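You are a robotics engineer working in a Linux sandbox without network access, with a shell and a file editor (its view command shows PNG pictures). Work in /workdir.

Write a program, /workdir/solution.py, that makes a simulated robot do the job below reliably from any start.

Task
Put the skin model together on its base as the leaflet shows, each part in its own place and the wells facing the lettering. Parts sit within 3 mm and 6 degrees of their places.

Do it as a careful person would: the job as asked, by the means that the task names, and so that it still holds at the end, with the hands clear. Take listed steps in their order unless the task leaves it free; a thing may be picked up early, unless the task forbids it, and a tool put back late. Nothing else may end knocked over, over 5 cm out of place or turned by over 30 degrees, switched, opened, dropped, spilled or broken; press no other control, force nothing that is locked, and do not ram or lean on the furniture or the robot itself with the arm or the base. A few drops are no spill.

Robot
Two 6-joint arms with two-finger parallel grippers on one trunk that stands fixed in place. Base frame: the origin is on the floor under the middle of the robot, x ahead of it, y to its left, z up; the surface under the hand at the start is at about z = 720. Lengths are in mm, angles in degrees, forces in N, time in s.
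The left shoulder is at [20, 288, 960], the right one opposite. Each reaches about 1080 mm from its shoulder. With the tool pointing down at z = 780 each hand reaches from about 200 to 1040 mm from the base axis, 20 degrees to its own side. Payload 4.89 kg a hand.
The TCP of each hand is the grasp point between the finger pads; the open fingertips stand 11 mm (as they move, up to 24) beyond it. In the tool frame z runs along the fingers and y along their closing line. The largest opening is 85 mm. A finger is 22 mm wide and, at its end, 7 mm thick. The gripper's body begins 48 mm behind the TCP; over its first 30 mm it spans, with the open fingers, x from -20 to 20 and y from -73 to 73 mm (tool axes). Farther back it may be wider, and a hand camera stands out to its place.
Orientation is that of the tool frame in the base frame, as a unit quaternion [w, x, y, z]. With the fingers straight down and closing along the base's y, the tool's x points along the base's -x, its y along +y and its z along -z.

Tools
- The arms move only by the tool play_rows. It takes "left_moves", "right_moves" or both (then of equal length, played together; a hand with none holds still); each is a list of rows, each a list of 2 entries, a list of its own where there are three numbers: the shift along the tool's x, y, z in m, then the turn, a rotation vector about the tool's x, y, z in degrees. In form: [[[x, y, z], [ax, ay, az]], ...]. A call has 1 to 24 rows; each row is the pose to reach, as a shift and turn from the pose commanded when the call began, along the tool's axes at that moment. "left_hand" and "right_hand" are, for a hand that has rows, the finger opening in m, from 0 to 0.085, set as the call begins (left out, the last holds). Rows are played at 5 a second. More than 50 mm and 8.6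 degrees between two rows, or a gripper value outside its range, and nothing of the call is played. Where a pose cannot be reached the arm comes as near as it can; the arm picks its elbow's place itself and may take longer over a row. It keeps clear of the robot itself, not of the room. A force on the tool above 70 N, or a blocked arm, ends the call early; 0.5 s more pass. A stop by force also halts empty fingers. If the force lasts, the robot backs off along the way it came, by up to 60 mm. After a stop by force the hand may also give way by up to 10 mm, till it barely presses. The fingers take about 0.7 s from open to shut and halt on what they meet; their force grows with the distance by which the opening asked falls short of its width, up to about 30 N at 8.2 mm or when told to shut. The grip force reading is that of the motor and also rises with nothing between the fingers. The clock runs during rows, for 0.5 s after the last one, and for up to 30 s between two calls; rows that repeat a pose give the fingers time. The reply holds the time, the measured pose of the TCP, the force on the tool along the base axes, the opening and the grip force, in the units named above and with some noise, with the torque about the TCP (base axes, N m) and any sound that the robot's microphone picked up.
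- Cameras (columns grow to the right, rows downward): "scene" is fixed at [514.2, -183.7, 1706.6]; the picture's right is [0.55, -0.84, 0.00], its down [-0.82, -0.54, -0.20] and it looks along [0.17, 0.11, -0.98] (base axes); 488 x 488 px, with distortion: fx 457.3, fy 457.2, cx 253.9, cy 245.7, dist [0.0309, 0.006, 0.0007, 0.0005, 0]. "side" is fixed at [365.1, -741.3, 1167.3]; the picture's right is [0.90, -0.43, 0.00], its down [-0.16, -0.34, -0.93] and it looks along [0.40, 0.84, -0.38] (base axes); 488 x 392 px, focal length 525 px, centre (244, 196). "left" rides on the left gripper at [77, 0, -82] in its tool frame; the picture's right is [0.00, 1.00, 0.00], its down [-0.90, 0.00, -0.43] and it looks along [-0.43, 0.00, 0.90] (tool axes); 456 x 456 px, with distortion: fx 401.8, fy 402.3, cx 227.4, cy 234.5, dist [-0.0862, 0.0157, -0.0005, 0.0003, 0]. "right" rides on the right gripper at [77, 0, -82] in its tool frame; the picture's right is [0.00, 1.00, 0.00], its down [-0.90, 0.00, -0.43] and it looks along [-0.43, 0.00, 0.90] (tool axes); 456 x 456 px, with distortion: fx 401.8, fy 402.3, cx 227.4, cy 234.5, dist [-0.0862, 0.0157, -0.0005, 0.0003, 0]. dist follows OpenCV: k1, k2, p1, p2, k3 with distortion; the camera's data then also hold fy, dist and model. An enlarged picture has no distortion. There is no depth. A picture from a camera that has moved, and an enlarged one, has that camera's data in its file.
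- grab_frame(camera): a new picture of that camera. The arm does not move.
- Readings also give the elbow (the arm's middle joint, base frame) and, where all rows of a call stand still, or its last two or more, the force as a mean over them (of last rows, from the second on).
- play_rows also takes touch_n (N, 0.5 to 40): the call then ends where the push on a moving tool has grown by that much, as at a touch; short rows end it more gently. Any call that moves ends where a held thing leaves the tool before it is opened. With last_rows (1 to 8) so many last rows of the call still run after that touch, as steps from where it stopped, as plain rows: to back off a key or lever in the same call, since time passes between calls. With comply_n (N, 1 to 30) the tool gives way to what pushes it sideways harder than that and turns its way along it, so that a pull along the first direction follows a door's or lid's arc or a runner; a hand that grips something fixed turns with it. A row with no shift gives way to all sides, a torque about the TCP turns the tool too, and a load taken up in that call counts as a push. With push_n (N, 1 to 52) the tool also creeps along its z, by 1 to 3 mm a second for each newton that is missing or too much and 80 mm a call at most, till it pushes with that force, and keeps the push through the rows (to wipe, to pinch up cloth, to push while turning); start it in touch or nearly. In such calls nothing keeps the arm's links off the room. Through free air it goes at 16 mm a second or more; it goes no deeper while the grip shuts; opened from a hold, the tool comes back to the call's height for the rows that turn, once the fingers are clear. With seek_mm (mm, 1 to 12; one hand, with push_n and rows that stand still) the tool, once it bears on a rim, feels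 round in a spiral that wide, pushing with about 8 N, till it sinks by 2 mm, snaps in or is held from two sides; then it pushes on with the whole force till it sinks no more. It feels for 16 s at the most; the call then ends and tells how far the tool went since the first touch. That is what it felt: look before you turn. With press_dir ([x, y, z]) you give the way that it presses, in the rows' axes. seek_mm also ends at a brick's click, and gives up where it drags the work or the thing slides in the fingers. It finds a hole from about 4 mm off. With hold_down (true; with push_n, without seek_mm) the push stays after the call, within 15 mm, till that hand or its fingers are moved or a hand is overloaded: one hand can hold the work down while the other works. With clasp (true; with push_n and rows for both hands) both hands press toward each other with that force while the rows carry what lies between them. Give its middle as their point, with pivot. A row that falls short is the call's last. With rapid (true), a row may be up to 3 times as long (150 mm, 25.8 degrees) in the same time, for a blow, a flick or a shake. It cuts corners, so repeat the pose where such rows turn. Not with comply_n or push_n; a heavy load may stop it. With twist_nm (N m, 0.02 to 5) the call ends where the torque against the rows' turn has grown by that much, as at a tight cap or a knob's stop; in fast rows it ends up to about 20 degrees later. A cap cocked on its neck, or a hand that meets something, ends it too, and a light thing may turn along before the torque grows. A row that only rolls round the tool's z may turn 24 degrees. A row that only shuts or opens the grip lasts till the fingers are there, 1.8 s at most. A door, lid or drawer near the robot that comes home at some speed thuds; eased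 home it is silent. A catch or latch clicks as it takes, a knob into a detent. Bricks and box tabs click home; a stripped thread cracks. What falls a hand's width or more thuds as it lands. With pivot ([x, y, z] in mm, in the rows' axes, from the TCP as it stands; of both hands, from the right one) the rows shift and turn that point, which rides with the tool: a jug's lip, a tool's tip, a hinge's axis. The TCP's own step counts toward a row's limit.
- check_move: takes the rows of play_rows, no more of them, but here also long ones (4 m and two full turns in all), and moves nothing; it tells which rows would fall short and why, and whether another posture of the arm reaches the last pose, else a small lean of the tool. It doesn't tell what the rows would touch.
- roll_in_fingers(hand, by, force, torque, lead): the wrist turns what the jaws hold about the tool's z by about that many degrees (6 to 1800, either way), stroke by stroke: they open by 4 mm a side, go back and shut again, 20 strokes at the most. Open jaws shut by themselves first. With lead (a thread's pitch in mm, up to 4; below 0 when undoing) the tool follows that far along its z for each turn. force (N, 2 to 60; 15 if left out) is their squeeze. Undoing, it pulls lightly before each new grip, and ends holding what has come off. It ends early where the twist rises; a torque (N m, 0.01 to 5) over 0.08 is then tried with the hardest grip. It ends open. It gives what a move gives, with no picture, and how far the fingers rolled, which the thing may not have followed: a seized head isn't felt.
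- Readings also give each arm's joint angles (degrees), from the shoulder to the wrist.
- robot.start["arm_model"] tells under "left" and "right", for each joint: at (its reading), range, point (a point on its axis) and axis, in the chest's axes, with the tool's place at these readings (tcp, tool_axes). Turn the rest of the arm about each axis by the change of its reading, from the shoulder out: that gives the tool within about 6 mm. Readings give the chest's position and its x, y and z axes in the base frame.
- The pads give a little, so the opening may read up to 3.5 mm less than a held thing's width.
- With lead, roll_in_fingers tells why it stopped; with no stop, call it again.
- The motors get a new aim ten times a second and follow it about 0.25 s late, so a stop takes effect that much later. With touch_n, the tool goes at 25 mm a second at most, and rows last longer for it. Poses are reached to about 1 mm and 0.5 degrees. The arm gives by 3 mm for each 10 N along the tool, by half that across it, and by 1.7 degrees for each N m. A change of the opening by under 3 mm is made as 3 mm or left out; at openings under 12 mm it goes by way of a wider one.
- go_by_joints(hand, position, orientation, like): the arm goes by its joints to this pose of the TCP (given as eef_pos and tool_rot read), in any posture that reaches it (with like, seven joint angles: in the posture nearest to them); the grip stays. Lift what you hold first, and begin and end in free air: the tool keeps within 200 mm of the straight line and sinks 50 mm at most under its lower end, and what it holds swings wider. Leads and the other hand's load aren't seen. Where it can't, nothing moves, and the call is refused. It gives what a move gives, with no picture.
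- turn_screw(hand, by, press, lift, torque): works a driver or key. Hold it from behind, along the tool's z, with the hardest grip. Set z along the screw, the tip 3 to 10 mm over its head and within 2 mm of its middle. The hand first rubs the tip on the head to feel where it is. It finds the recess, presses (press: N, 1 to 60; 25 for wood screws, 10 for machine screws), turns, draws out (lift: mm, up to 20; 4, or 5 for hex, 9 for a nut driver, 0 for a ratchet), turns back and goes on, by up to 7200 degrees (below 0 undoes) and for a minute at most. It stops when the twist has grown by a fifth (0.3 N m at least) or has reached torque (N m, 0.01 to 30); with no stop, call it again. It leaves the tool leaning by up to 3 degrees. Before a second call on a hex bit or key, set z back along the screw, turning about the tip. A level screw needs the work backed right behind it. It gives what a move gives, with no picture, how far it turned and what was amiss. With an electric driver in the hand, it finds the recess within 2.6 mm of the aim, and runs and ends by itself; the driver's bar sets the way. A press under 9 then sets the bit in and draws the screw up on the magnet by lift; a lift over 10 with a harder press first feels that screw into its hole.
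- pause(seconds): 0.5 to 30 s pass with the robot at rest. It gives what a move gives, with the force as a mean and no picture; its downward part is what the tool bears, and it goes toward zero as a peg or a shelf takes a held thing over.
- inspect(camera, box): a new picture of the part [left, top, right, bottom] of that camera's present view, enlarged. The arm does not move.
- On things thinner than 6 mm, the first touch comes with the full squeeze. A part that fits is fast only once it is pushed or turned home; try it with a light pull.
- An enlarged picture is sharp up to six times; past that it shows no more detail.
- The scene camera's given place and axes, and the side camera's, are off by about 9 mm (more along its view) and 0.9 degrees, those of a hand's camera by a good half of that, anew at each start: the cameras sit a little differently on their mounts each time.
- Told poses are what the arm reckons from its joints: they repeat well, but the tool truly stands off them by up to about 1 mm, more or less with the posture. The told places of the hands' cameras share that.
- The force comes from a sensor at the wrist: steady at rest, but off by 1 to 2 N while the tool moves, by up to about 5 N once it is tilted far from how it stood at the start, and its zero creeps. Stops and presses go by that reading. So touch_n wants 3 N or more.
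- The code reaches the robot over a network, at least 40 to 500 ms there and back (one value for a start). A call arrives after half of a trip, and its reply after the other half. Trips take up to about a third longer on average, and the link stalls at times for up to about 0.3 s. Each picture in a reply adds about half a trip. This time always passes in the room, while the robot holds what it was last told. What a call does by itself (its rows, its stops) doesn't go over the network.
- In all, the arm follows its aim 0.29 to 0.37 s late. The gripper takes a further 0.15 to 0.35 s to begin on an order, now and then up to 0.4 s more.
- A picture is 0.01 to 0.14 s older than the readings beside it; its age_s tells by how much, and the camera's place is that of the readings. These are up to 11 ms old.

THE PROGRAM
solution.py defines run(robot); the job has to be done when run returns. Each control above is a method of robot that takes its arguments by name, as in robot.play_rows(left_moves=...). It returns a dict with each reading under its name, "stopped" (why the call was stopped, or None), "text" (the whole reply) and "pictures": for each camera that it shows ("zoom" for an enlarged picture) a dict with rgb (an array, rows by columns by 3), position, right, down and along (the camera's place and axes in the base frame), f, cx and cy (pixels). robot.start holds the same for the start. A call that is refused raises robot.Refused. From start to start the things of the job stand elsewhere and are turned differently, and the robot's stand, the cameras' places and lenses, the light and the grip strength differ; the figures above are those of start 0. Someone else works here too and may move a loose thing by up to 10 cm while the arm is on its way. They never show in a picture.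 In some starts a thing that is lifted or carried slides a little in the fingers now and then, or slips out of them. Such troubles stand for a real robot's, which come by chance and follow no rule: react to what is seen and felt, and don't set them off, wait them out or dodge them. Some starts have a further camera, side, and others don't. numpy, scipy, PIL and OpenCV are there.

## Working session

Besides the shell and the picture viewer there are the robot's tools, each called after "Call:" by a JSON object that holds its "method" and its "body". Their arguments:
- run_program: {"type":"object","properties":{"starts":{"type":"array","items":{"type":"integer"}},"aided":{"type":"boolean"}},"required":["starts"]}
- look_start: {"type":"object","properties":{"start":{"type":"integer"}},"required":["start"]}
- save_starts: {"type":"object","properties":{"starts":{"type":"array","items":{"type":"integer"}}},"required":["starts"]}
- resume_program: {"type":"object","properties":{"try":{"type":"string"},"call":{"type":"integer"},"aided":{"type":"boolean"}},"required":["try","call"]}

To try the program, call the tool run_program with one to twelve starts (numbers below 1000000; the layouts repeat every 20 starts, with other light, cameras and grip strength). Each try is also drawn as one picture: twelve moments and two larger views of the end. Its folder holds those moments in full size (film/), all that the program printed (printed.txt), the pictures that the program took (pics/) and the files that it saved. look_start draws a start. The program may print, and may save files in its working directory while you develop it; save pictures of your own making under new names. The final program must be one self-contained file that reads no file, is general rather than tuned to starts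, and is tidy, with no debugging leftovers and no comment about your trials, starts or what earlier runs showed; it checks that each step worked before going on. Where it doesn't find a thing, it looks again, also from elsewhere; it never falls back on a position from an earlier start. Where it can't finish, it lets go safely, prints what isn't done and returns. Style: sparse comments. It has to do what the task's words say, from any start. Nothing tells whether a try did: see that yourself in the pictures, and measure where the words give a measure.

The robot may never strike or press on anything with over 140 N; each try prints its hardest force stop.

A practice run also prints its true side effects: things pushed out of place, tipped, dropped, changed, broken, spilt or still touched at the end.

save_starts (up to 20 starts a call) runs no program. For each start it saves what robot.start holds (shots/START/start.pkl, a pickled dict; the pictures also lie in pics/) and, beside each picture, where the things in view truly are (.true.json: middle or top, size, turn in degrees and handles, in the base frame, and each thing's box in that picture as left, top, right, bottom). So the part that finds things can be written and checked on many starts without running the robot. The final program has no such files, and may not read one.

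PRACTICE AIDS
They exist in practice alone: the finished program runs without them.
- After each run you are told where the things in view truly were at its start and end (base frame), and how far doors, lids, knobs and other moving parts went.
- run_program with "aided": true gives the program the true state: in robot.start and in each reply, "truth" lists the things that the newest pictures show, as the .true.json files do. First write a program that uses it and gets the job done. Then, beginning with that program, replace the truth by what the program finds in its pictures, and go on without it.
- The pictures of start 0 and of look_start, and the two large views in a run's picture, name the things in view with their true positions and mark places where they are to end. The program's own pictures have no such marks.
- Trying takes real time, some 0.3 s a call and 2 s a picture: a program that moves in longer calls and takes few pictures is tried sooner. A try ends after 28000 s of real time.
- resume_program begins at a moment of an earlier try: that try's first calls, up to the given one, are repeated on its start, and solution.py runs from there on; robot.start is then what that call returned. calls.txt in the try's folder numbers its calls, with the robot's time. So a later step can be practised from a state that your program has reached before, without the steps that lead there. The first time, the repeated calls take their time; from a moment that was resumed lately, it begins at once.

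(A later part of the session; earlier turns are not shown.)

```bash
cd /workdir && cat src/f_job.py
```

```text
# The job

Plan = namedtuple("Plan", "cost arm grip held goal")
Push = namedtuple("Push", "arm first last goal")


class Job(Bench):
    """Takes the parts one by one to their seats."""

    def __init__(self, robot):
        super().__init__(robot)
        self.robot = robot
        self.shaken = False

    def stance(self, arm, part, poses, grip, obstacles, costs, limit):
        """The cheapest of these poses of a part at which the hand can use the grip, and its cost."""
        tools = poses @ grip.pose
        lean, yaw = attitude(tools)
        costs = costs + (norm(lean) / 30) ** 2 + ((yaw + 30 * arm.outward) / 200) ** 2 + 8 * np.abs(tools[:, 2, 1])
        costs[(norm(lean) > 53) | (np.abs(yaw) > 135)] = np.inf
        costs += 3 * arm.snagged(tools)
        best = None
        for index in np.argsort(costs):
            if costs[index] >= limit:
                break
            hand = np.concatenate([boxes(raised(tools[index], up), hand_blocks(grip.opening)) for up in (0, 20, 45)])
            room = clearance(hand, obstacles)
            cost = costs[index] + 3 * ramp(room, 2.8, 1) + ramp(room, 10, 1)
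            if room > 1 and cost < limit and all(arm.reaches(raised(tools[index], up)) for up in (0, 110)):
                limit, best = cost, poses[index]
        return limit, best

    def plan(self, part, start, goals, costs, limit):
        """The best arm and grip to take a part from one pose to any of some others, or None."""
        obstacles, starts, best = self.obstacles(part), part.shape.equals(start), None
        nearest = min(norm(arm.shoulder - start[:3, 3]) for arm in self.arms)
        for grip, arm in product(sorted(part.shape.grips, key=lambda grip: grip.cost), self.arms):
            cost = grip.cost + (norm(arm.shoulder - start[:3, 3]) - nearest) / 100
            taking, held = self.stance(arm, part, starts, grip, obstacles, cost, limit)
            if held is not None:
                total, goal = self.stance(arm, part, goals, grip, obstacles, taking + costs(goals @ grip.pose), limit)
                if goal is not None:
                    limit, best = total, Plan(total, arm, grip, held, goal)
        return best

    def plan_to_seat(self, part, start, limit=14.0):
        def costs(tools):
            # Upright and, on a peg, with the jaws' flat side to the front, where the other hand watches from.
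            sideways = np.abs(tools[:, :3, 1] @ self.base.pose[:3, 1]) * (part.shape.kind == "peg")
            return 3 * sideways + 99 * (angle(tools[:, :3, 2], -Z) > 33)

        return self.plan(part, start, part.shape.equals(raised(part.goal, part.shape.drop)), costs, limit)

    def spots(self, part):
        """Sets of poses in which a part would lie free, the most handy first."""
        shape, obstacles = part.shape, self.obstacles(part)
        grid = carry(self.board.pose, list(product(range(-280, 121, 40), range(-160, 161, 40), [0])))
        grid[:, 2] = self.floor(grid)
        deep, wide = shape.size[0] / 2 + 40, shape.radius + 25
        free = [at for at in grid if at[2] < self.table + BOARD_HEIGHT + 1 and norm(at - part.middle) > 30
                and clearance(boxes(frame(at), [(-deep, deep, -wide, wide, 3, 120)]), obstacles) > 1
                and abs(self.beyond_board(at)) > deep]
        free.sort(key=lambda at: norm(at - part.middle) + at[0])
        for rest, at in product(shape.rests(), free[:4]):
            yield np.concatenate([shape.equals(frame(at, yaw * Z) @ rest) for yaw in (0, 180)])

    def plan_to_lift(self, part, start, limit=14.0):
        return self.plan(part, start, part.shape.equals(raised(start, 120)), lambda tools: 0.0, limit)

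    def plan_to_spot(self, part, start):
        plans = (self.plan(part, start, goals, lambda tools: 0.0, 22.0) for goals in self.spots(part))
        return self.plan_to_lift(part, start) and next(filter(None, plans), None)

    def plan_to_shove(self, part, plan_next):
        """A plan to push a hemmed-in part by its end till the next plan can be made."""
        obstacles, limit, best = self.obstacles(part), 14.0, None
        level, lengthwise = part.level(), part.lengthwise()
        outline = corners(boxes(level, part.shape.blocks)).reshape(-1, 3)
        for travel, way in product(range(120, 29, -15), (lengthwise, -lengthwise)):
            swept = [boxes(frame(step * way + 3 * Z) @ level, part.shape.blocks) for step in range(5, travel + 6, 15)]
            if clearance(np.concatenate(swept), obstacles) < -2:
                continue
            if then := plan_next(part, frame((travel - 3) * way) @ level, limit - travel / 100):
                depth = (part.middle - outline) @ way
                behind = part.middle - (depth.max() + 19) * way
                behind[2] = max(outline[depth > depth.max() - 12, 2].min(), self.floor(behind[None])[0] + 3)
                limit, push = self.stroke(part, behind, way, travel, then.cost + travel / 100, limit)
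                best = push or best
        return best

    def plan_to_drag(self, part):
        """A plan to drag or roll a part toward its freer side, with the fingertips on top of it."""
        level, limit, best = part.level(), 14.0, None
        across = np.cross(Z, part.lengthwise())
        _, way = best_of((clearance(boxes(frame(10 * way + 3 * Z) @ level, part.shape.blocks), self.obstacles(part)),
                          way) for way in (across, -across))
        body = corners(boxes(level, part.shape.blocks))[0]
        top = body.mean(axis=0) * (X + Y) + (body[:, 2].max() - 5) * Z
        for ahead in (0, 4, 7):
            limit, push = self.stroke(part, top + ahead * way, way, 15, ahead / 4, limit)
            best = push or best
        return best

    def stroke(self, part, start, way, travel, spent, limit):
        """The cheapest stroke of the shut fingers that moves a part this way, and its cost."""
        obstacles, best = self.obstacles(part), None
        for aside, tilt, turn, arm in product((0, 6, -6, 10, -10), (0, 8, -8, 16, -16), range(0, 360, 90), self.arms):
            yaw = (np.degrees(np.arctan2(way[1], way[0])) + turn + 180) % 360 - 180
            cost = spent + abs(aside) / 5 + abs(tilt) / 30 + (turn % 180 > 0) + norm(arm.shoulder - start) / 1000
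            if cost >= limit or abs(yaw) > 135:
                continue
            tip = frame(start + aside * np.cross(Z, way) + abs(tilt) / 8 * Z, tilt * Y)
            first = tip @ frame(turn=yaw * Z) @ DOWN @ frame(-finger_length(0) * Z)
            last = frame((travel + (12 if turn % 180 else 8)) * way + 2 * Z) @ first
            hand = np.array([boxes(pose, hand_blocks(0)) for pose in between(first, last, 15)])
            tips, rest = (clearance(half.reshape(-1, 5, 3), obstacles) for half in np.split(hand, [4], axis=1))
            cost += 2 * ramp(rest, 10, 3) + arm.snagged(first)
            if cost < limit and tips > 2 and rest > 3 and all(arm.reaches(raised(end, 110)) for end in (first, last)):
                limit, best = cost, Push(arm, first, last, frame(travel * way) @ part.pose)
        return limit, best

    def shove(self, part, push):
        arm = push.arm
        self.park(self.other(arm))
        self.approach(arm, push.first, 0)
        self.recheck(arm, part)
        arm.fingers(0)
        self.feel_down(arm, push.first, 6)
        last = raised(push.last, max(0, (arm.tool - push.first)[2, 3] - 3))
        free = arm.move(last, step=5, touch=7 if part.shape.kind == "layer" else 4)
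        part.pose = frame((arm.tool - push.last)[:3, 3] * (X + Y)) @ push.goal
        arm.move(frame(5 * unit((push.first - push.last)[:3, 3]) + 4 * Z) @ arm.aim)
        if not free:
            raise Setback(f"the {part.name} does not slide freely")

    def approach(self, arm, tool, width):
        """Bring the open hand to the lowest point above this pose at which it is well clear, also at that width."""
        obstacles, hand = self.obstacles(), hand_blocks(OPEN) + hand_blocks(width) + hand_blocks(arm.width)
        for up in range(15, 150, 5):
            if self.headroom(boxes(raised(tool, up), hand), obstacles) > 9:
                break
        self.go(arm, raised(tool, up), OPEN)

    @staticmethod
    def feel_down(arm, tool, short):
        if not arm.move(tool, step=5, touch=4) and norm(arm.tool[:3, 3] - tool[:3, 3]) > short:
            arm.snags.append(tool)
            raise Setback("the fingers met something on their way down")

    def recheck(self, arm, part):
        """A last look at a part from right above it."""
        before = part.pose
        view = self.look(arm.camera, part.surroundings(8))
        score = self.measure(part, [view], [(1.5, 1.5, 0.1, 0.1, 0.1, 1), SLID])
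        shift, turn = part.off(before)
        if score < part.shape.least - 0.1 or norm(shift) > 5 or turn > 5:
            raise Setback(f"the {part.name} is no longer where it was")

    def take(self, part, plan):
        arm, grip = plan.arm, plan.grip
        self.park(self.other(arm))
        part.pose = plan.held
        self.approach(arm, part.pose @ grip.pose, OPEN)
        self.recheck(arm, part)
        tool = part.pose @ grip.pose
        arm.move(raised(tool, arm.aim[2, 3] - tool[2, 3]), width=grip.opening)
        arm.fingers(grip.opening)
        self.feel_down(arm, tool, 1.5)
        arm.fingers(max(0, grip.span - 14))
        if not -min(4, 0.85 * grip.span) < arm.width - grip.span < 2.5:
            arm.fingers(max(grip.opening, arm.width + 8))
            part.mistaken.append(part.middle)
            raise Setback(f"the fingers did not close on the {part.name}")
        held = inv(arm.tool) @ part.pose
        squeezed = frame((held @ grip.pose)[:3, 3] * (X + Z), turn_of(held @ grip.pose) * Y)
        arm.load, arm.grip, arm.in_hand = part, grip, squeezed @ inv(grip.pose)
        part.mistaken = []
        arm.move(raised(arm.aim, 14), step=7)

    def built(self):
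        return [self.base] + [part for part in self.parts if part.done]

    def sight(self, part, arms, again=2):
        """Pictures of a part at the model, each lined up with what is already built."""
        points = np.concatenate([part.surroundings(8), corners(boxes(part.goal, [(-30, 30, -35, 35, 0, 30)]))])
        views = [self.look(arm.camera, points) for arm in arms]
        for arm, view in zip(arms, views):
            owners = [view]
            if arm.load:
                part.pose = arm.tool @ arm.in_hand
                owners.append(part)
            slack = Slack(owners, (0.6, 0.6, 0.6, 0.12, 0.12, 0.12), view.pose)
            wide = part.solid + np.outer((0, 0, 0, 0, 3), X + Y + Z)
            fit(self.built(), [view], [slack], (2, 1.2, 0.8), lambda thing: np.concatenate([self.cover(thing), wide]))
        top = copy([thing for thing in self.built() if thing.shape.axis is None][-1])
        cover = np.concatenate([wide] + [thing.solid for thing in self.built() if thing.shape is not top.shape])
        before, score = top.pose, likeness(top, views, cover)
        best = settle(top, views, SLID, lambda thing: cover)
        if score > max(0.4, best - 0.12):
            return views
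        if best < SURE or not again:
            self.base.lost = True
            raise Setback("the model is no longer where it was")
        self.base.pose = top.pose @ inv(before) @ self.base.pose
        self.carry_along()
        return self.sight(part, arms, again - 1)

    def check_load(self, arm, views):
        """Measure how the part sits in the fingers now."""
        part = arm.load
        guess = part.pose
        pads = guess @ inv(arm.in_hand) @ frame((finger_length(arm.width) - 6) * Z)
        spreads = [(3, 0.4, 3, 1, 4, 1), (3, 0.4, 9, 1, 5, 1), (8, 0.6, 8, 2, 18, 2)]
        if self.measure(part, views, spreads, pads) < part.shape.least - 0.12:
            raise Setback(f"the {part.name} does not sit in the fingers as it should")
        arm.in_hand = arm.in_hand @ inv(guess) @ part.pose

    def watchers(self, arm, travel):
        """Post the other hand where it sees the load on its way down. Returns the arms whose cameras see it."""
        part, helper = arm.load, self.other(arm)
        busy = np.concatenate([arm.solid(raised(arm.aim, -down)) for down in np.linspace(-40, travel, 5)])
        options = [(yaw * helper.outward, tilt, distance) for distance, tilt, yaw
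                   in product((290, 340, 400), (42, 30), (-50, -65) if part.shape.kind == "vessel" else (-20, -40))]
        post = self.best_vantage(helper, part, options, avoid=busy)
        if post is None:
            return [arm]
        self.go(helper, raised(post, -part.stages[0] / 3), OPEN)
        return [arm, helper]

    def insert(self, arm, goal):
        """Lower the held part into its seat: by sight till it has entered, then giving way to what guides it."""
        part = arm.load
        entry = part.stages[0]
        self.go(arm, raised(goal, entry + SAG + 8) @ inv(arm.in_hand))
        arms = self.watchers(arm, entry + SAG + 8)
        nudges = 0.9 * np.array([NONE, NONE, X, -X, Y, -Y, NONE])
        stops, aligned, hanging = 0, False, arm.force
        for _ in range(16):
            self.check_load(arm, self.sight(part, arms))
            shift, turn = part.off(part.goal)
            seated = frame(nudges[stops]) @ part.nearest(part.goal) @ inv(part.pose) @ arm.tool
            height = shift[2]
            if height < part.stages[-1] - 4 and turn < 2:
                seated = frame(GIVE * (arm.force - hanging) * (X + Y) - height * Z) @ arm.tool
            elif not aligned and height > entry + 1:
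                arm.move(raised(seated, max(height, entry + 6)), raised(seated, entry + 3), step=10)
                height, aligned = entry + 3, True
                if norm(shift[:2]) > 2 or turn > 2:
                    continue
            depth = max([stage - 9 for stage in part.stages if 24 < stage < height + 5], default=-1.5)
            free = arm.move(raised(seated, height - 1), raised(seated, depth), step=4, touch=5 + min(stops, 3) * 1.5)
            if arm.tool[2, 3] - seated[2, 3] < part.shape.drop + 1.5:
                self.release(arm)
                return arms
            if not free:
                stops, aligned = stops + 1, False
                if stops == len(nudges):
                    break
                arm.move(raised(arm.aim, 4))
        raise Setback(f"the {part.name} does not go into its place")

    def release(self, arm):
        arm.load = None
        arm.fingers(arm.grip.opening)
        arm.move(raised(arm.aim, 12), step=6)
        arm.move(raised(arm.aim, 48))

    def confirm(self, part, arms):
        """Check that a part which was just let go sits in its place."""
        arms[0].fingers(OPEN)
        part.pose = part.nearest(part.goal)
        score = settle(part, self.sight(part, arms), (2, 2, 2, 2, 2, 2), self.cover)
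        for arm in arms[1:]:
            self.park(arm)
        if score > part.shape.least and part.tick_off():
            for arm in self.arms:
                arm.snags = []

    def put_down(self, arm, goal):
        part = arm.load
        above = goal @ inv(arm.in_hand)
        while self.headroom(arm.solid(above), self.obstacles(part)) < 9:
            above = raised(above, 5)
        self.go(arm, above)
        arm.move(raised(goal, -6) @ inv(arm.in_hand), step=4, touch=3)
        self.release(arm)

    def advance(self, part):
        """One step with a part: seat it, or else make it easier to take."""
        if part.lost or part.pose is None:
            self.clear_hands()
            self.find(part)
        self.examine(part)
        if part.done:
            return
        uncovered = list(takewhile(lambda thing: thing.shape.axis is not None, reversed(self.built())))
        on_top = part.shape.kind == "layer" and any(clearance(part.solid, thing.solid) < 4 for thing in uncovered)
        if self.shaken and uncovered and not on_top:
            self.shaken = False
            for thing in uncovered:
                thing.done = False
        elif not on_top and (plan := self.plan_to_seat(part, part.pose)):
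            self.take(part, plan)
            self.shaken = True
            self.confirm(part, self.insert(plan.arm, plan.goal))
            self.shaken = not part.done
        elif not on_top and part.shape.kind == "layer" and (push := self.plan_to_shove(part, self.plan_to_seat)):
            self.shove(part, push)
        elif plan := self.plan_to_spot(part, part.pose):
            self.take(part, plan)
            self.put_down(plan.arm, plan.goal)
        elif push := self.plan_to_shove(part, self.plan_to_lift) or self.plan_to_drag(part):
            self.shove(part, push)
        else:
            part.mistaken.append(part.middle)
            raise Setback(f"there is no way to take the {part.name}")

    def unload(self, arm):
        """Lay down what is held: at a free spot, or else right below the hand."""
        part, obstacles = arm.load, self.obstacles(arm.load)
        goals = (self.stance(arm, part, poses, arm.grip, obstacles, 0.0, 20.0)[1] for poses in self.spots(part))
        if (goal := next((goal for goal in goals if goal is not None), None)) is not None:
            self.attempt(partial(self.put_down, arm, goal))
        if arm.load:
            arm.move(raised(arm.aim, self.table - part.middle[2]), step=4, touch=3)
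            self.release(arm)

    def clear_hands(self):
        for arm in sorted(self.arms, key=lambda arm: (arm.load is not None, arm.tool[0, 3])):
            if arm.load:
                self.unload(arm)
            self.park(arm)

    def attempt(self, step, times=1):
        for _ in range(times):
            try:
                step()
                return True
            except (Setback, self.robot.Refused) as setback:
                print(f"Setback: {setback}.")
        return False

    def missing(self):
        return [part for part in self.parts if not part.done]

    def assemble(self):
        if self.attempt(self.prepare, times=3):
            while self.missing() and (part := self.missing()[0]).tries < TRIES:
                part.tries += 1
                part.lost = not self.attempt(partial(self.advance, part))


def run(robot):
    job = Job(robot)
    try:
        job.assemble()
    finally:
        if not job.attempt(job.clear_hands, times=3):
            print("The hands could not be taken clear.")
        names = ", ".join(part.name for part in job.missing())
        print(f"Not in place: {names}." if names else "The skin model is put together.")
```

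```bash
cd /workdir && cat src/c_vision.py
```

```text
# Vision

class View:
    """A picture without distortion, and the pose of the camera that took it."""

    def __init__(self, picture, gains=1.0):
        self.told = from_axes(picture["position"], picture["right"], picture["down"], picture["along"])
        self.pose = self.told
        self.f = picture["f"]
        self.centre = np.array([picture["cx"], picture["cy"]]) - 0.5
        rgb = np.ascontiguousarray(picture["rgb"], dtype=np.uint8)
        if picture.get("dist") is not None:
            lens = np.array([[self.f, 0, self.centre[0]], [0, self.f, self.centre[1]], [0, 0, 1]])
            rgb = cv2.undistort(rgb, lens, np.array(picture["dist"], float))
        self.rgb = (rgb * gains ** ramp(rgb.max(axis=2, keepdims=True), 255.0, 235.0)).astype(np.float32)
        self.size = np.array(rgb.shape[1::-1])
        self.clear = np.pad(np.ones(self.size[::-1] - 8, np.uint8), 4)
        self.cache = {}

    @property
    def eye(self):
        return self.pose[:3, 3]

    def pixels(self, local):
        return local[..., :2] / np.maximum(local[..., 2:], 5) * self.f + self.centre

    def project(self, points):
        return self.pixels(carry(inv(self.pose), points))

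    def scale(self, points):
        return self.f / np.maximum(carry(inv(self.pose), points)[..., 2], 30)

    def shows(self, points, margin=0.0):
        beyond = np.abs(self.project(points) - self.size / 2) - self.size / 2
        return beyond.max(axis=-1) < margin * self.scale(points)

    def drop(self, pixels, height):
        """Where the rays through these pixels come down to a height."""
        rays = np.column_stack([(pixels - self.centre) / self.f, np.ones(len(pixels))]) @ self.pose[:3, :3].T
        return self.eye + rays * ((height - self.eye[2]) / np.minimum(rays[:, 2], -0.01))[:, None]

    def blind(self, solid):
        for box in corners(solid):
            local = carry(inv(self.pose), box)
            if local[:, 2].min() > 15:
                cv2.fillConvexPoly(self.clear, cv2.convexHull(np.int32(self.pixels(local))), 0)

    def at(self, image, pixels):
        index = np.clip(np.rint(pixels), 0, self.size - 1).astype(int)
        return image[index[..., 1], index[..., 0]]

    def slopes(self, blur):
        smooth = cv2.GaussianBlur(self.rgb, (0, 0), blur) * (blur / 8)
        return cv2.Sobel(smooth, -1, 1, 0), cv2.Sobel(smooth, -1, 0, 1)

    def directions(self, blur):
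        """Edge directions as doubled angles, of length near one on any clear edge."""
        level = max(0, round(2 * np.log2(blur)))
        if level not in self.cache:
            gx, gy = self.slopes(2 ** (level / 2))
            xx, yy, xy = (gx * gx).sum(2), (gy * gy).sum(2), (gx * gy).sum(2)
            strength = np.sqrt(xx + yy)
            self.cache[level] = np.dstack([xx - yy, 2 * xy]) / (strength * (strength + 7) + 1e-3)[..., None]
        return self.cache[level]

    def tint(self, colour):
        """How much each pixel looks like a colour, from 0 to 1."""
        if colour not in self.cache:
            smooth = cv2.GaussianBlur(self.rgb, (0, 0), 0.8)
            hue, full, light = cv2.split(cv2.cvtColor(smooth, cv2.COLOR_RGB2HSV))
            if colour == "pale":
                like = ramp(light, 95, 150) * ramp(full, 0.42, 0.3)
            elif colour == "cream":
                like = ramp(light, 70, 120) * ramp(full, 0.34, 0.24) * ramp(smooth[..., 0] / (light + 1), 0.92, 0.97)
            elif colour == "dark":
                like = ramp(light, 165, 90)
            elif colour == "hole":
                like = -np.log(light + 40)
            else:
                middle, slack, least = HUES[colour]
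                away = np.abs((hue - middle + 180) % 360 - 180)
                like = ramp(away, 1.4 * slack, 0.7 * slack) * ramp(full, least - 0.07, least + 0.07)
            self.cache[colour] = like.astype(np.float32)
        return self.cache[colour]

    def spots(self, colour, radius):
        """Pixels where a blob of that colour stands out from all sides but one line, best first."""
        inner = cv2.GaussianBlur(self.tint(colour), (0, 0), max(0.7, 0.5 * radius))
        pairs = []
        for turn in np.radians((0, 45, 90, 135)):
            step = np.rint(1.9 * radius * np.array([np.sin(turn), np.cos(turn)])).astype(int)
            pairs.append(inner - np.maximum(np.roll(inner, step, (0, 1)), np.roll(inner, -step, (0, 1))))
        lift = np.mean(pairs, axis=0) * self.clear
        side = 2 * int(max(radius, 3)) + 1
        rows, columns = np.nonzero((lift > 0.1) & (lift == cv2.dilate(lift, np.ones((side, side)))))
        return np.column_stack([columns, rows])[np.argsort(-lift[rows, columns])]

    def trace(self, marks, poses):
        """Marks of a thing at each pose: place before the camera, pixel, normal and weight."""
        moves = (inv(self.pose) @ poses).astype(np.float32)
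        marks, turn = marks.astype(np.float32), moves[:, :3, :3].swapaxes(1, 2)
        local = marks[:, 0:3] @ turn + moves[:, None, :3, 3]
        ray = unit(local)
        across = np.cross(ray, marks[:, 3:6] @ turn)
        length = norm(across)
        local += marks[:, 12:13] * across / (length[..., None] + 1e-6)
        weight = marks[:, 13] * np.where(marks[:, 13] < 0, length > 0.6, length)
        for face in (marks[:, 6:9], marks[:, 9:12]):
            weight *= np.einsum("kni,kni->kn", face @ turn, ray) <= -0.04 * norm(face)
        pixels = self.pixels(local)
        return local, pixels, unit(across[..., :2]), weight * self.at(self.clear, pixels)

    def exposed(self, marks, pose, cover):
        """The marks that none of the covering boxes hides."""
        points = carry(self.pose, self.trace(marks, pose[None])[0][0])
        return marks[first_hit(self.eye, points, cover, shrink=0.8) > 1]

    def nearest_edges(self, pixels, normals, reach):
        """The distance in pixels along each normal to the best edge within reach; NaN if none."""
        if "slopes" not in self.cache:
            gx, gy = self.slopes(1.2)
            self.cache["slopes"] = gx, gy, max(2.0, 3 * np.median(norm(gx)))
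        gx, gy, grain = self.cache["slopes"]
        shares = np.linspace(-1.1, 1.1, 23)
        probe = (pixels[:, None] + (reach[:, None] * shares)[..., None] * normals[:, None]).astype(np.float32)
        dx, dy = (cv2.remap(g, probe, None, cv2.INTER_CUBIC) for g in (gx, gy))
        nx, ny = normals[:, None, :1], normals[:, None, 1:]
        steep, askew = norm(dx * nx + dy * ny), norm(dy * nx - dx * ny)
        before, here, after = steep[:, :-2], steep[:, 1:-1], steep[:, 2:]
        peak = (here > before) & (here >= after) & (here > grain) & (here > 1.3 * askew[:, 1:-1])
        best = np.arange(len(pixels)), np.argmax(peak * here * np.exp(-shares[1:-1] ** 2), axis=1)
        fine = (before - after)[best] / np.minimum(2 * (before - 2 * here + after)[best], -1e-6)
        return np.where(peak[best], (shares[1:-1][best[1]] + 0.1 * fine) * reach, np.nan)


Slack = namedtuple("Slack", "owners spread axes", defaults=[None])
Slack.__doc__ = "Things or views that may move together by about this much along and round these axes."


def match(shape, poses, views, blur, cover=None, count=200):
    """How well edges and colours agree with each pose, tolerant by about blur mm."""
    if len(poses) > 3000:
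        return np.concatenate([match(shape, half, views, blur, cover, count) for half in np.array_split(poses, 2)])
    totals = np.zeros((4, len(poses)))
    middles = carry(poses, shape.middle)
    for view, (colour, marks) in product(views, (("edge", shape.edges), *shape.paint.items())):
        shown = view.shows(middles, shape.radius / 2)
        if not shown.any():
            continue
        marks = marks[::1 + len(marks) // (count if colour == "edge" else count // 3)]
        marks = marks if cover is None else view.exposed(marks, poses[0], cover)
        _, pixels, normal, weight = view.trace(marks, poses[shown])
        if colour == "edge":
            field = view.at(view.directions(blur * view.scale(middles[shown][0])), pixels)
            nx, ny = normal[..., 0], normal[..., 1]
            agreement = field[..., 0] * (nx * nx - ny * ny) + field[..., 1] * 2 * nx * ny
            totals[:2, shown] += (weight * agreement).sum(1), weight.sum(1)
        else:
            totals[2:, shown] += (weight * view.at(view.tint(colour), pixels)).sum(1), weight.clip(0).sum(1)
    if cover is not None:
        totals[1::2] = np.maximum(totals[1::2], 0.8 * totals[1::2, :1])
    edges, paint = totals[0] / (totals[1] + 4), totals[2] / (totals[3] + 1)
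    return edges + (0.25 if shape.kind == "layer" else 0.6) * paint


def misfit(thing, view, reach, cover):
    """Per visible edge mark: its place, the way in which it is measured, the miss in mm, its weight."""
    marks = view.exposed(thing.shape.edges, thing.pose, cover)
    traced = [values[0] for values in view.trace(marks, thing.pose[None])]
    local, pixels, normal, weight = (values[traced[3] > 0] for values in traced)
    if not len(local):
        return local, local, weight, weight
    scale = view.f / local[:, 2]
    miss = view.nearest_edges(pixels, normal, np.maximum(reach * scale, 1.3)) / scale
    way = np.column_stack([normal, -np.sum(normal * local[:, :2], axis=1) / local[:, 2]])
    return carry(view.pose, local), way @ view.pose[:3, :3].T, miss, weight


def fit(things, views, slacks, reaches, cover_of):
    """Move what has slack till the things' edges lie on those in the pictures."""
    prior = 1 / np.concatenate([slack.spread for slack in slacks]) ** 2
    moved = np.zeros(len(prior))
    for reach in reaches:
        rows = []
        for thing, view in product(things, views):
            points, way, miss, weight = misfit(thing, view, reach, cover_of(thing))
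            row = []
            for slack in slacks:
                axes = view.pose if slack.axes is None else slack.axes
                sign = (thing in slack.owners) - (view in slack.owners)
                lever = np.radians(np.cross(points - axes[:3, 3], way))
                row += [sign * way @ axes[:3, :3], sign * lever @ axes[:3, :3]]
            rows.append(np.column_stack([*row, miss, weight])[np.isfinite(miss)])
        rows = np.vstack(rows)
        slope, miss, weight = rows[:, :-2], rows[:, -2], rows[:, -1]
        step = np.zeros(len(prior))
        for softness in (1, 0.5, 0.3, 0.25):
            trust = 4 * weight / (1 + ((miss - slope @ step) / (softness * reach)) ** 2) ** 1.5
            step = np.linalg.solve(slope.T * trust @ slope + np.diag(prior), slope.T @ (trust * miss) - prior * moved)
        moved += step
        for slack, change in zip(slacks, step.reshape(-1, 2, 3)):
            for owner in slack.owners:
                axes = owner.pose if slack.axes is None else slack.axes
                owner.pose = axes @ frame(*change) @ inv(axes) @ owner.pose


def likeness(thing, views, cover):
    """From 0 to 1: how much of the thing's edges and paint the pictures show where they should be."""
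    found, expected, painted, area = 0, 3, 0, 0.5
    for view in views:
        _, _, miss, weight = misfit(thing, view, 0.9, cover)
        found, expected = found + weight[np.isfinite(miss)].sum(), expected + weight.sum()
        for colour, marks in thing.shape.paint.items():
            _, pixels, _, weight = view.trace(view.exposed(marks, thing.pose, cover), thing.pose[None])
            painted += np.sum(weight * view.at(view.tint(colour), pixels))
            area += weight.clip(0).sum()
    share = {"dish": 0, "layer": 0.12}.get(thing.shape.kind, 0.35)
    return (1 - share) * found / expected + share * painted / area


def exposure(thing, views, cover):
    """How much of the thing's edges is in sight; a fit must not gain by hiding it."""
    return sum(misfit(thing, view, 0.9, cover)[3].sum() for view in views)


def settle(thing, views, spread, cover_of, axes=None):
    """Search round a thing's pose, coarse to fine, and fit it there. Returns its likeness."""
    axes = frame(thing.middle) if axes is None else axes
    views = [view for view in views if view.shows(thing.middle, thing.shape.radius)]
    if not views:
        return 0.0
    spread, cover = np.array(spread, float), cover_of(thing)
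    dice = np.random.default_rng(0)
    guess, elite = thing.pose, np.zeros((1, 6))
    for share in (1, 0.5, 0.25, 0.12):
        trials = elite[dice.integers(len(elite), size=350)] + dice.normal(size=(350, 6)) * spread * share
        trials = np.vstack([elite, trials])
        poses = axes @ frame(trials[:, :3], trials[:, 3:]) @ inv(axes) @ guess
        blur = np.clip(0.4 * share * spread[:3].max(), 0.6, thing.shape.size.min() / 4)
        scores = match(thing.shape, poses, views, blur, cover) - 0.004 * np.sum((trials / spread) ** 2, axis=1)
        elite = trials[np.argsort(-scores)[:8]]
    results, due = [], 0.8 * exposure(thing, views, cover) + 1
    for start in (guess, poses[np.argmax(scores)]):
        thing.pose = start
        fit([thing], views, [Slack([thing], spread, axes)], (2.5, 1.5, 1, 0.8), cover_of)
        results.append((likeness(thing, views, cover) * min(1, exposure(thing, views, cover) / due), thing.pose))
    score, thing.pose = results[int(results[1][0] > results[0][0] + 0.015)]
    return score


def guesses(shape, view, floor):
    """Resting poses that put one of the shape's anchors on a spot of that colour."""
    scale = view.scale(view.drop(view.size[None] / 2, TABLE)[0])
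    for colour, radius, points in shape.anchors:
        spots = view.spots(colour, radius * scale)[:14 if colour in ("hole", "cream") else 7]
        for rest, point in product(shape.rests() + [frame(4 * Z, 30 * X)] * (shape.kind == "peg"), points):
            upright = rest[2, 2] > 0.9
            step = {"peg": 360, "layer": 5}.get(shape.kind, 10) if upright else 12
            turned = frame(turn=np.outer(range(0, 360, step), Z)) @ rest @ frame(point)
            height = turned[0, 2, 3]
            turned[:, :3, 3] = 0
            if height > 1:
                for at in view.drop(spots, floor(view.drop(spots, TABLE + height)) + height):
                    yield frame(at) @ turned @ frame(-np.array(point))


def candidates(shape, views, floor, doubt, count):
    """The most promising poses of a shape that the pictures show whole, no two alike."""
    poses = np.concatenate([np.empty((0, 4, 4))] + [g for view in views for g in guesses(shape, view, floor)])
    for tip in corners(boxes(np.eye(4), shape.blocks)).reshape(-1, 3):
        poses = poses[np.any([view.shows(carry(poses, tip)) for view in views], axis=0)]
    dice = np.random.default_rng(0)
    for copies, blur, marks, keep in ((1, 0.3, 50, 160), (16, 0.15, 120, 40), (16, 0.08, 200, count)):
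        if not len(poses):
            break
        blur *= 7 if shape.kind == "peg" else 14
        jolts = dice.normal(size=(copies, len(poses), 3)) * np.linspace(0, 2 * blur, copies)[:, None, None]
        jolts, poses = jolts.reshape(-1, 3), np.tile(poses, (copies, 1, 1))
        middles = carry(poses, shape.middle)
        poses = frame(middles + jolts * (X + Y), jolts * Z * 50 / shape.radius) @ frame(-middles) @ poses
        poses = poses[np.argsort(doubt(poses) - match(shape, poses, views, blur, count=marks))]
        cells = np.column_stack([poses[:, :2, 3] / max(15, shape.radius / 2), poses[:, :3, 1], poses[:, 2, :3]])
        poses = poses[np.sort(np.unique(np.rint(cells).astype(int), axis=0, return_index=True)[1])[:keep]]
    return poses


class Camera:
    """A fixed camera or that of a hand, with the corrections found for its mount and its colours."""

    def __init__(self, robot, name, arm=None):
        self.robot, self.name, self.arm = robot, name, arm
        self.lens = View(robot.start["pictures"][name])
        self.mount = inv(arm.tool) @ self.lens.told if arm else self.lens.told
        self.fix, self.gains = np.eye(4), np.ones(3)

    def balance(self, views, white):
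        """Take the colour cast out of later pictures, given views of a white thing."""
        points = carry(white.pose, white.shape.paint["pale"][:, :3])
        cast = np.median([view.at(view.rgb, view.project(points)) for view in views], axis=(0, 1)) + 1
        self.gains = self.gains * cast.mean() / cast

    def aimed(self, tool):
        self.lens.pose = tool @ self.mount @ self.fix
        return self.lens

    def vantage(self, target, yaw, tilt, distance):
        """The tool's pose from which the target is in the middle of the picture."""
        tool = frame(turn=yaw * Z) @ frame(turn=-tilt * Y) @ DOWN
        return frame(target - carry(self.aimed(tool).pose, distance * Z)) @ tool

    def look(self, points=None):
        """A picture of the smallest square that holds these points."""
        lens = self.aimed(self.arm.tool if self.arm else np.eye(4))
        low, high = np.zeros(2), lens.size
        if points is not None:
            pixels = np.clip(lens.project(np.reshape(points, (-1, 3))), low, high)
            low, high = pixels.min(axis=0), pixels.max(axis=0)
        side = int(np.clip((high - low).max(), lens.size.min() / 6, lens.size.min()))
        left, top = np.clip((low + high - side) / 2, 0, lens.size - side).astype(int).tolist()
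        reply = self.robot.inspect(camera=self.name, box=[left, top, left + side, top + side])
        view = View(reply["pictures"]["zoom"], self.gains)
        if self.arm:
            view.told = self.arm.offset @ view.told
            self.arm.tool = view.told @ inv(self.mount)
        view.pose = view.told @ self.fix
        return view
```

```bash
cd /workdir && cat src/b_shapes.py src/d_arm.py
```

```text
# Shapes

Grip = namedtuple("Grip", "pose span opening cost")


class Shape:
    """What a thing looks like, the room it takes and the ways to hold it.

    A mark is a row: point, tangent, two normals that both have to face the eye, the radius by
    which a round outline stands off the point, and a weight. Edges are marks; so is paint,
    where a negative weight means that the colour must be absent.
    """

    def __init__(self, kind, size, spacing):
        self.kind, self.size, self.spacing = kind, np.array(size, float), spacing
        self.middle = self.size[2] / 2 * Z
        self.radius = norm(self.size) / 2
        self.blocks = [(-size[0] / 2, size[0] / 2, -size[1] / 2, size[1] / 2, 0, size[2])]
        self.edges = np.empty((0, 14))
        self.paint = {}
        self.anchors = []
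        self.grips = []
        self.axis = None
        self.least = {"dish": 0.75, "layer": 0.68, "peg": 0.54}.get(kind, 0.62)
        self.drop = {"vessel": 6.5, "peg": 4.0}.get(kind, 0.0)

    @staticmethod
    def marks(points, tangent, face=NONE, other=NONE, bulge=0.0, weight=1.0):
        rows = np.empty((len(points), 14))
        rows[:, 0:3], rows[:, 3:6], rows[:, 6:9], rows[:, 9:12] = points, tangent, face, other
        rows[:, 12], rows[:, 13] = bulge, weight
        return rows

    def along(self, a, b, **looks):
        a, b = np.array(a, float), np.array(b, float)
        count = max(2, round(norm(b - a) / self.spacing))
        return self.marks(a + np.outer((np.arange(count) + 0.5) / count, b - a), unit(b - a), **looks)

    def line(self, a, b, **looks):
        self.edges = np.vstack([self.edges, self.along(a, b, **looks)])

    def tube(self, a, b, radius, **looks):
        for side in (1, -1):
            self.line(a, b, bulge=side * radius, **looks)

    def ring(self, centre, radius, face, rim=False, weight=1.0):
        turns = np.linspace(0, 2 * np.pi, 16, endpoint=False)
        out = np.outer(np.cos(turns), X) + np.outer(np.sin(turns), np.cross(face, X))
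        for sides in ((face, NONE), (-face, out))[:1 + rim]:
            rows = self.marks(np.array(centre) + radius * out, np.cross(face, out), *sides, weight=weight)
            self.edges = np.vstack([self.edges, rows])

    def outline(self, rounding=0.0, side_weight=1.0):
        half = self.size / 2 - rounding
        for a, b in permutations((X, Y, Z, -X, -Y, -Z), 2):
            if a @ b == 0:
                centre, way = self.middle + (a + b) * half, np.cross(a, b) * half
                self.line(centre - way, centre + way, face=a, other=-b if rounding else NONE,
                          bulge=rounding, weight=1 if a[2] else side_weight)

    def notch(self, centre, half):
        self.edges = self.edges[np.any(np.abs(self.edges[:, :3] - centre) > half, axis=1)]

    def stripe(self, colour, a, b, **looks):
        self.paint[colour] = np.vstack([self.paint.get(colour, self.edges[:0]), self.along(a, b, **looks)])

    def tube_paint(self, colour, a, b, radius):
        for side in (1, -1):
            self.stripe(colour, a, b, bulge=side * radius * 0.5)
            self.stripe(colour, a, b, bulge=side * (radius + 3), weight=-0.5)

    def grip(self, tip, closing, pointing, span, play, cost):
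        for y in (closing, -closing):
            pose = from_axes(tip - finger_length(span) * pointing, np.cross(y, pointing), y, pointing)
            if clearance(boxes(pose, palm_blocks(span)), boxes(np.eye(4), self.blocks)) > 4:
                self.grips.append(Grip(pose, span, span + play, cost))

    def bar_grips(self, faces, depths, plays, shifts, leans):
        """Grips across a long thing, from above these faces."""
        for face, depth, play, shift, lean in product(faces, depths, plays, shifts, np.radians(leans)):
            sin, cos, closing = np.sin(lean), np.cos(lean), np.cross(Y, face)
            tip = self.middle + shift * Y + (abs(self.size @ face) / 2 - depth + 11 * abs(sin)) * face
            cost = 2.5 * (depth < depths[0]) + 0.3 * (play < plays[0]) + (shift / 20) ** 2
            self.grip(tip, closing, sin * Y - cos * face, abs(self.size @ closing), play, cost)

    def equals(self, pose):
        """All poses in which the thing looks and fits the same."""
        if self.axis is None:
            return pose[None]
        level = np.cross(pose[2, :3], self.axis)
        spin = np.degrees(np.arctan2(level @ np.cross(self.axis, X), level @ X))
        if norm(level) < 0.1:
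            spin = -np.degrees(np.arctan2(pose[1, 0], pose[0, 0]))
        spins = frame(turn=np.outer(spin + np.arange(0, 360, 15), self.axis))
        if self.kind == "vessel":
            spins = np.concatenate([spins, spins @ frame(turn=180 * Z)])
        return pose @ frame(self.middle) @ spins @ frame(-self.middle)

    def rests(self):
        """The ways it can lie on a level surface, the most handy first, with its middle above the origin."""
        turns = (NONE, 90 * X, -90 * X, 180 * Y, 90 * Y, -90 * Y)[:{"layer": 6, "peg": 2}.get(self.kind, 1)]
        turned = [frame(turn=turn) @ frame(-self.middle) for turn in turns]
        return [raised(pose, abs(pose[2, :3] @ self.size) / 2) for pose in turned]


def board_shape():
    shape = Shape("board", (310, 500, BOARD_HEIGHT), 12)
    shape.outline(rounding=1.5)
    shape.blocks += [(-105 - deep, -105 + deep, y - wide, y + wide, 8, 17)
                     for y in (-225, -175, 175, 225) for deep, wide in ((11, 5), (8.7, 8.7), (5, 11))]
    shape.blocks += [(x - 4, x + 4, y - 12, y + 12, 8, 22) for x in (-45, 15) for y in (-200, 200)]
    for y in (-240, -115, 115, 240):
        shape.stripe("dark", (-145, y, 8), (30, y, 8))
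    return shape


def base_shape():
    shape = Shape("base", (110, 190, BASE_HEIGHT), 4)
    shape.outline(rounding=3.8, side_weight=0.3)
    for x, y in POSTS:
        shape.tube((x, y, BASE_HEIGHT + 4), (x, y, POST_TOP - 3), 4)
        shape.ring((x, y, POST_TOP), 2.1, Z, weight=0.5)
        shape.blocks.append((x - 4, x + 4, y - 4, y + 4, BASE_HEIGHT, POST_TOP))
    for x in (-32, 45):
        shape.stripe("pale", (x, -88, BASE_HEIGHT), (x, 88, BASE_HEIGHT))
    for a, b in (((-70, -95), (-70, 95)), ((-55, 110), (55, 110)), ((-55, -110), (55, -110))):
        shape.stripe("dark", (*a, 0), (*b, 0))
    return shape


def dish_shape():
    shape = Shape("dish", (170, 170, 40), 6)
    for out, way in product((X, -X, Y, -Y), repeat=2):
        if np.cross(out, way)[2] > 0:
            for half in (85, 81):
                shape.line(half * (out - way) + 40 * Z, half * (out + way) + 40 * Z)
    shape.blocks.append((-75, 75, -75, 75, 40, 55))
    return shape


def layer_shape(height, colour):
    shape = Shape("layer", (56, 152, height), 4)
    shape.outline(side_weight=0.3)
    for face, level in ((Z, height), (-Z, 0)):
        for x, y in POSTS:
            shape.ring((x, y, level - 0.7 * face[2]), 4.5, face)
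        for x in (-8, 22):
            shape.stripe(colour, (x, -72, level), (x, 72, level), face=face)
    for face in (X, -X):
        shape.stripe(colour, shape.middle + 28 * face - 72 * Y, shape.middle + 28 * face + 72 * Y,
                     face=face, weight=0.3)
    deep = min(height - 3, 20)
    shape.bar_grips([Z], (deep, 8), (12, 7), (0, 14, -14, 28, -28), (0, 15, -15, 30, -30))
    shape.bar_grips([Z, -Z, X, -X], [deep], [12], (0, 28, -28), (0, 45, -45))
    shape.anchors = [("hole", 4.5, [(x, y, z) for x, y in POSTS for z in (height, 0)]),
                     (colour, height / 2, [(0, y, height / 2) for y in range(-56, 57, 28)])]
    return shape


def fat_shape():
    shape = layer_shape(26, "yellow")
    for y in GROOVES:
        shape.notch((0, y, 26), (30, 7, 1))
        for side in (-6.3, 6.3):
            shape.line((-28, y + side, 26), (28, y + side, 26), face=Z)
    return shape


def dermis_shape():
    shape = layer_shape(36, "pink")
    for y in GROOVES:
        shape.notch((0, y, 0), (30, 7, 1))
        for side in (-6.3, 6.3):
            shape.line((-28, y + side, 0), (28, y + side, 0), face=-Z)
    for x, y in WELLS:
        shape.ring((x, y, 35.2), 7.5, Z, weight=1.3)
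        shape.notch((-30, y, 36), (2.5, 7, 1))
        for side in (-4.9, 4.9):
            shape.line((-28, y + side, 14), (-28, y + side, 34), face=-X, weight=0.4)
    return shape


def epidermis_shape():
    shape = layer_shape(13, "tan")
    for x, y in WELLS:
        shape.ring((x, y, 12.4), 3.5, Z)
        shape.ring((x, y, 0.6), 3.5, -Z)
    return shape


def vessel_shape(colour):
    shape = Shape("vessel", (12, 84, 12), 3)
    shape.axis = Y
    shape.tube((0, -41, 6), (0, 41, 6), 6)
    shape.tube_paint(colour, (0, -40, 6), (0, 40, 6), 6)
    for end in (1, -1):
        shape.ring((0, 41.6 * end, 6), 5.8, end * Y, rim=True, weight=1.5)
        shape.stripe(colour, (0, 50 * end, 6), (0, 59 * end, 6), weight=-2)
    shape.anchors = [(colour, 6, [(0, y, 6) for y in range(-32, 33, 16)])]
    shape.bar_grips([Z], [10], [8], (0, 20, -20, 42, -42), range(-30, 31, 10))
    return shape


def peg_shape(height, colour, stem_colour, profile, collar):
    shape = Shape("peg", (14, 14, height), 1.5)
    shape.axis = Z
    shape.blocks = [(-7, 7, -7, 7, 0, 21.5), (-2.2, 2.2, -2.2, 2.2, 21.5, height)]
    for z in np.arange(profile[0][0], profile[0][-1], 3):
        shape.tube(z * Z, (z + 3) * Z, np.interp(z + 1.5, *profile))
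    shape.tube(24 * Z, (height - 2) * Z, STEM / 2, weight=min(1, 25 / (height - 26)))
    shape.ring(1.2 * Z, profile[1][0], -Z, rim=True)
    shape.ring(21.4 * Z, collar, Z, rim=True, weight=0.6)
    shape.ring((height - 1.3) * Z, 1.9, Z, rim=True, weight=0.3)
    shape.tube_paint(colour, 3 * Z, 20 * Z, 7)
    shape.stripe(stem_colour, 25 * Z, (height - 2) * Z)
    shape.anchors = [(colour, 7, [(0, 0, z) for z in (8, 12, 16, 20)])]
    if stem_colour == colour:
        for aside in (-6, -3, 0, 3, 6):
            shape.stripe(colour, (height + 4) * Z, (height + 10) * Z, bulge=aside, weight=-3)
        shape.stripe(colour, -7 * Z, -10 * Z, weight=-3)
    else:
        shape.anchors.append(("hole", 2.5, [(0, 0, z) for z in range(26, height, 8)]))
    for lean in (0, 15, 40, 50, 70, 90):
        sin, cos = np.sin(np.radians(lean)), np.cos(np.radians(lean))
        beyond = 11 * cos if lean < 35 else 5.5
        start = max(25.5 if lean < 35 else 24, height - 32)
        corner = beyond * Y + (start + min((beyond + 7) * sin / max(cos, 0.01), 22 * sin)) * Z
        shape.grip(corner - 11 * (cos * Y + sin * Z), X, sin * Y - cos * Z, STEM, 11, lean / 200)
    for shift, (depth, play, cost) in product((0, 8, -8, -14), ((5, 10, 1), (5, 5, 2), (1.5, 5, 4))):
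        shape.grip(depth * Y + (11 + shift) * Z, X, Y, 14, play, cost + abs(shift) / 8)
    for depth, shift in product((5, 2), (-5, 2)):
        shape.grip(depth * Y + (height + shift) * Z, X, Y, STEM, 8, 5 - depth / 3 + shift / 5)
    for depth, shift in product((4.5, 1.5), (0, 6, -6)):
        shape.grip(depth * Y + shift * X + shape.middle, Z, Y, height, 10, 8 - 1.5 * depth + abs(shift) / 6)
    return shape


class Thing:
    """A shape at a pose. A part also has a seat on a host, and heights at which it engages."""

    def __init__(self, name, shape, host=None, seat=None, stages=()):
        self.name, self.shape = name, shape
        self.host, self.seat, self.stages = host, seat, stages
        self.pose = self.last_seen = None
        self.done = self.lost = False
        self.tries = 0
        self.mistaken = []

    @property
    def middle(self):
        return carry(self.pose, self.shape.middle)

    @property
    def solid(self):
        return boxes(self.pose, self.shape.blocks)

    @property
    def goal(self):
        return self.host.pose @ self.seat

    def level(self):
        """Its pose, spun so that the blocks of a round thing lie level."""
        return self.shape.equals(self.pose)[0]

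    def lengthwise(self):
        axes = self.level()[:3, :3].T
        return unit(axes[np.argmax(self.shape.size * (np.abs(axes[:, 2]) < 0.7))] * (X + Y))

    def surroundings(self, margin):
        return corners(self.solid + np.outer((0, 0, 0, 0, margin), X + Y + Z))

    def nearest(self, pose):
        """Of all poses that equal this one, that which takes the least turn to reach."""
        if self.shape.axis is None:
            return pose
        now, wanted = self.pose[:3, :3] @ self.shape.axis, pose[:3, :3] @ self.shape.axis
        if self.shape.kind == "vessel" and now @ wanted < 0:
            wanted = -wanted
        turn = unit(np.cross(now, wanted)) * angle(now, wanted)
        return frame(carry(pose, self.shape.middle), turn) @ frame(-self.middle) @ self.pose

    def off(self, pose):
        """The shift and the angle between where it is and that pose."""
        return self.middle - carry(pose, self.shape.middle), norm(turn_of(self.pose @ inv(self.nearest(pose))))

    def tick_off(self):
        """Count it as done if it is in its seat."""
        if self.host.done:
            shift, turn = self.off(self.goal)
            if norm(shift) < (1.6 if self.shape.kind == "vessel" else 2.4) and turn < 4.5:
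                self.pose, self.done, self.tries = self.goal, True, 0
        return self.done


def leaflet_parts(base):
    """The parts in the leaflet's order; the wells read HAIR SWEAT NERVE HAIR."""
    post = POST_TOP - BASE_HEIGHT
    fat = Thing("fat layer", fat_shape(), base, frame(BASE_HEIGHT * Z), (post,))
    dermis = Thing("dermis", dermis_shape(), base, frame((BASE_HEIGHT + 26) * Z), (post - 26,))
    epidermis = Thing("epidermis", epidermis_shape(), base, frame((BASE_HEIGHT + 62) * Z),
                      (68 - WELL_DEPTH, post - 62))
    vessels = [Thing(name, vessel_shape(colour), fat, frame((0, y, 19.8), 90 * Z), (6,))
               for name, colour, y in zip(("artery", "vein"), ("red", "blue"), GROOVES)]
    hair = peg_shape(68, "cream", "dark", ((3, 6, 12, 18, 21), (6.8, 7, 5.8, 6.8, 7)), 7)
    gland = peg_shape(46, "teal", "teal", ((2, 17), (6.55, 6.55)), 5)
    nerve = peg_shape(40, "purple", "purple", ((2, 20), (6.6, 6.6)), 6.8)
    pegs = [Thing(name, shape, dermis, frame((*WELLS[well], 36 - WELL_DEPTH)), (WELL_DEPTH,))
            for name, shape, well in (("sweat gland", gland, 1), ("nerve ending", nerve, 2),
                                      ("left hair", hair, 0), ("right hair", hair, 3))]
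    return [fat, *vessels, dermis, *pegs, epidermis]


# The arms

class Arm:
    """One arm: its readings, its reach and its moves."""

    def __init__(self, robot, side):
        self.robot, self.side = robot, side
        start = robot.start
        self.model = {key: np.array(value) for key, value in start["arm_model"][side].items()}
        self.chest = from_axes(start["chest position"], *start["chest axes"])
        self.shoulder = carry(self.chest, self.model["point"][0])
        self.outward = np.sign(self.shoulder[1])
        self.rest = frame((390, 480 * self.outward, TABLE + 190)) @ DOWN
        self.offset = np.eye(4)
        self.load = None
        self.in_hand = self.grip = None
        self.snags = []
        self.read(start)
        self.aim = self.tool
        self.camera = Camera(robot, side, self)

    def read(self, reply):
        w, x, y, z = reply[f"{self.side}_tool_rot"]
        turn = Rotation.from_quat([x, y, z, w]).as_rotvec(degrees=True)
        self.tool = self.offset @ frame(reply[f"{self.side}_eef_pos"], turn)
        self.width = reply[f"{self.side}_width"]
        self.force = np.array(reply[f"{self.side}_wrist_force"])
        if self.load:
            self.load.pose = self.tool @ self.in_hand

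    def correct(self, shift):
        self.offset, self.tool, self.aim = (frame(shift) @ pose for pose in (self.offset, self.tool, self.aim))

    def reaches(self, tool):
        """Whether the joints can bring the tool to this pose, well inside their ranges."""
        model = self.model
        turns = np.zeros(len(model["at"]))
        home = from_axes(model["tcp"], *model["tool_axes"])
        for goal in blend(self.chest @ home, tool, [0.25, 0.5, 0.75] + [1] * 5):
            chain = [self.chest]
            for link in frame(model["point"], model["axis"] * turns[:, None]) @ frame(-model["point"]):
                chain.append(chain[-1] @ link)
            here, chain = chain[-1] @ home, np.array(chain[:-1])
            axes = np.einsum("kij,kj->ki", chain[:, :3, :3], model["axis"])
            points = np.einsum("kij,kj->ki", chain[:, :3, :3], model["point"]) + chain[:, :3, 3]
            slope = np.hstack([np.radians(np.cross(axes, here[:3, 3] - points)), 4 * axes])
            error = np.concatenate([goal[:3, 3] - here[:3, 3], 4 * turn_of(goal @ inv(here))])
            step = np.linalg.solve(slope @ slope.T + 0.01 * np.eye(len(turns)), slope @ error)
            turns += step / max(1, np.abs(step).max() / 45)
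            turns = np.clip(turns, model["range"][:, 0] + 14 - model["at"], model["range"][:, 1] - 8 - model["at"])
        return norm(error) < 1

    def rise(self, tool):
        """How far the tool can go straight up from this pose."""
        up = 0
        for step in (256, 128, 64, 32, 16, 8):
            up += step * self.reaches(raised(tool, up + step))
        return up

    def snagged(self, tools):
        """How often the hand has lately failed to get to poses like these."""
        return sum((norm((tools - snag)[..., :2, 3]) < 12) * (np.abs(tools[..., :3, 1] @ snag[:3, 1]) > 0.8)
                   for snag in self.snags)

    def solid(self, tool):
        """The room that the hand takes, with its load and some way for that to sag."""
        loads = [boxes(raised(tool @ self.in_hand, -sag), self.load.shape.blocks) for sag in (0, SAG) if self.load]
        return np.concatenate([boxes(tool, hand_blocks(self.width)), *loads])

    def play(self, poses, width=None, touch=None):
        """Play poses as the rows of one call. Returns whether the last one was reached."""
        steps = inv(self.aim) @ np.array(poses)
        call = {f"{self.side}_moves": np.stack([steps[:, :3, 3] / 1000, turn_of(steps)], axis=1).tolist()}
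        if width is not None:
            call[f"{self.side}_hand"] = float(min(width, OPEN)) / 1000
        if touch:
            call["touch_n"] = touch
        reply = self.robot.play_rows(**call)
        self.read(reply)
        there = not reply["stopped"] and norm(self.tool[:3, 3] - poses[-1][:3, 3]) < 4
        self.aim = blend(poses[-1], self.tool, [0.35])[0] if there else self.tool
        if self.load and self.width < self.grip.span - min(5, 0.85 * self.grip.span):
            lost, self.load = self.load, None
            self.fingers(self.grip.opening)
            raise Setback(f"the {lost.name} slipped out of the fingers")
        return there

    def move(self, *stops, step=45, width=None, touch=None):
        """Go through these poses in straight lines, and come to rest at the last."""
        rows = [self.aim]
        for stop in stops:
            if not np.allclose(stop, rows[-1]):
                rows.extend(between(rows[-1], stop, step)[1:])
        rows = rows[1:] + rows[-1:]
        return all(self.play(rows[i:i + 20], width, touch) for i in range(0, len(rows), 20))

    def fingers(self, width):
        """Set the opening and wait till the fingers are there or stand still."""
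        self.play([self.aim] * 2, width)
        for _ in range(3):
            before = self.width
            if abs(before - width) < 2:
                break
            self.play([self.aim])
            if abs(self.width - before) < 0.5:
                break
```

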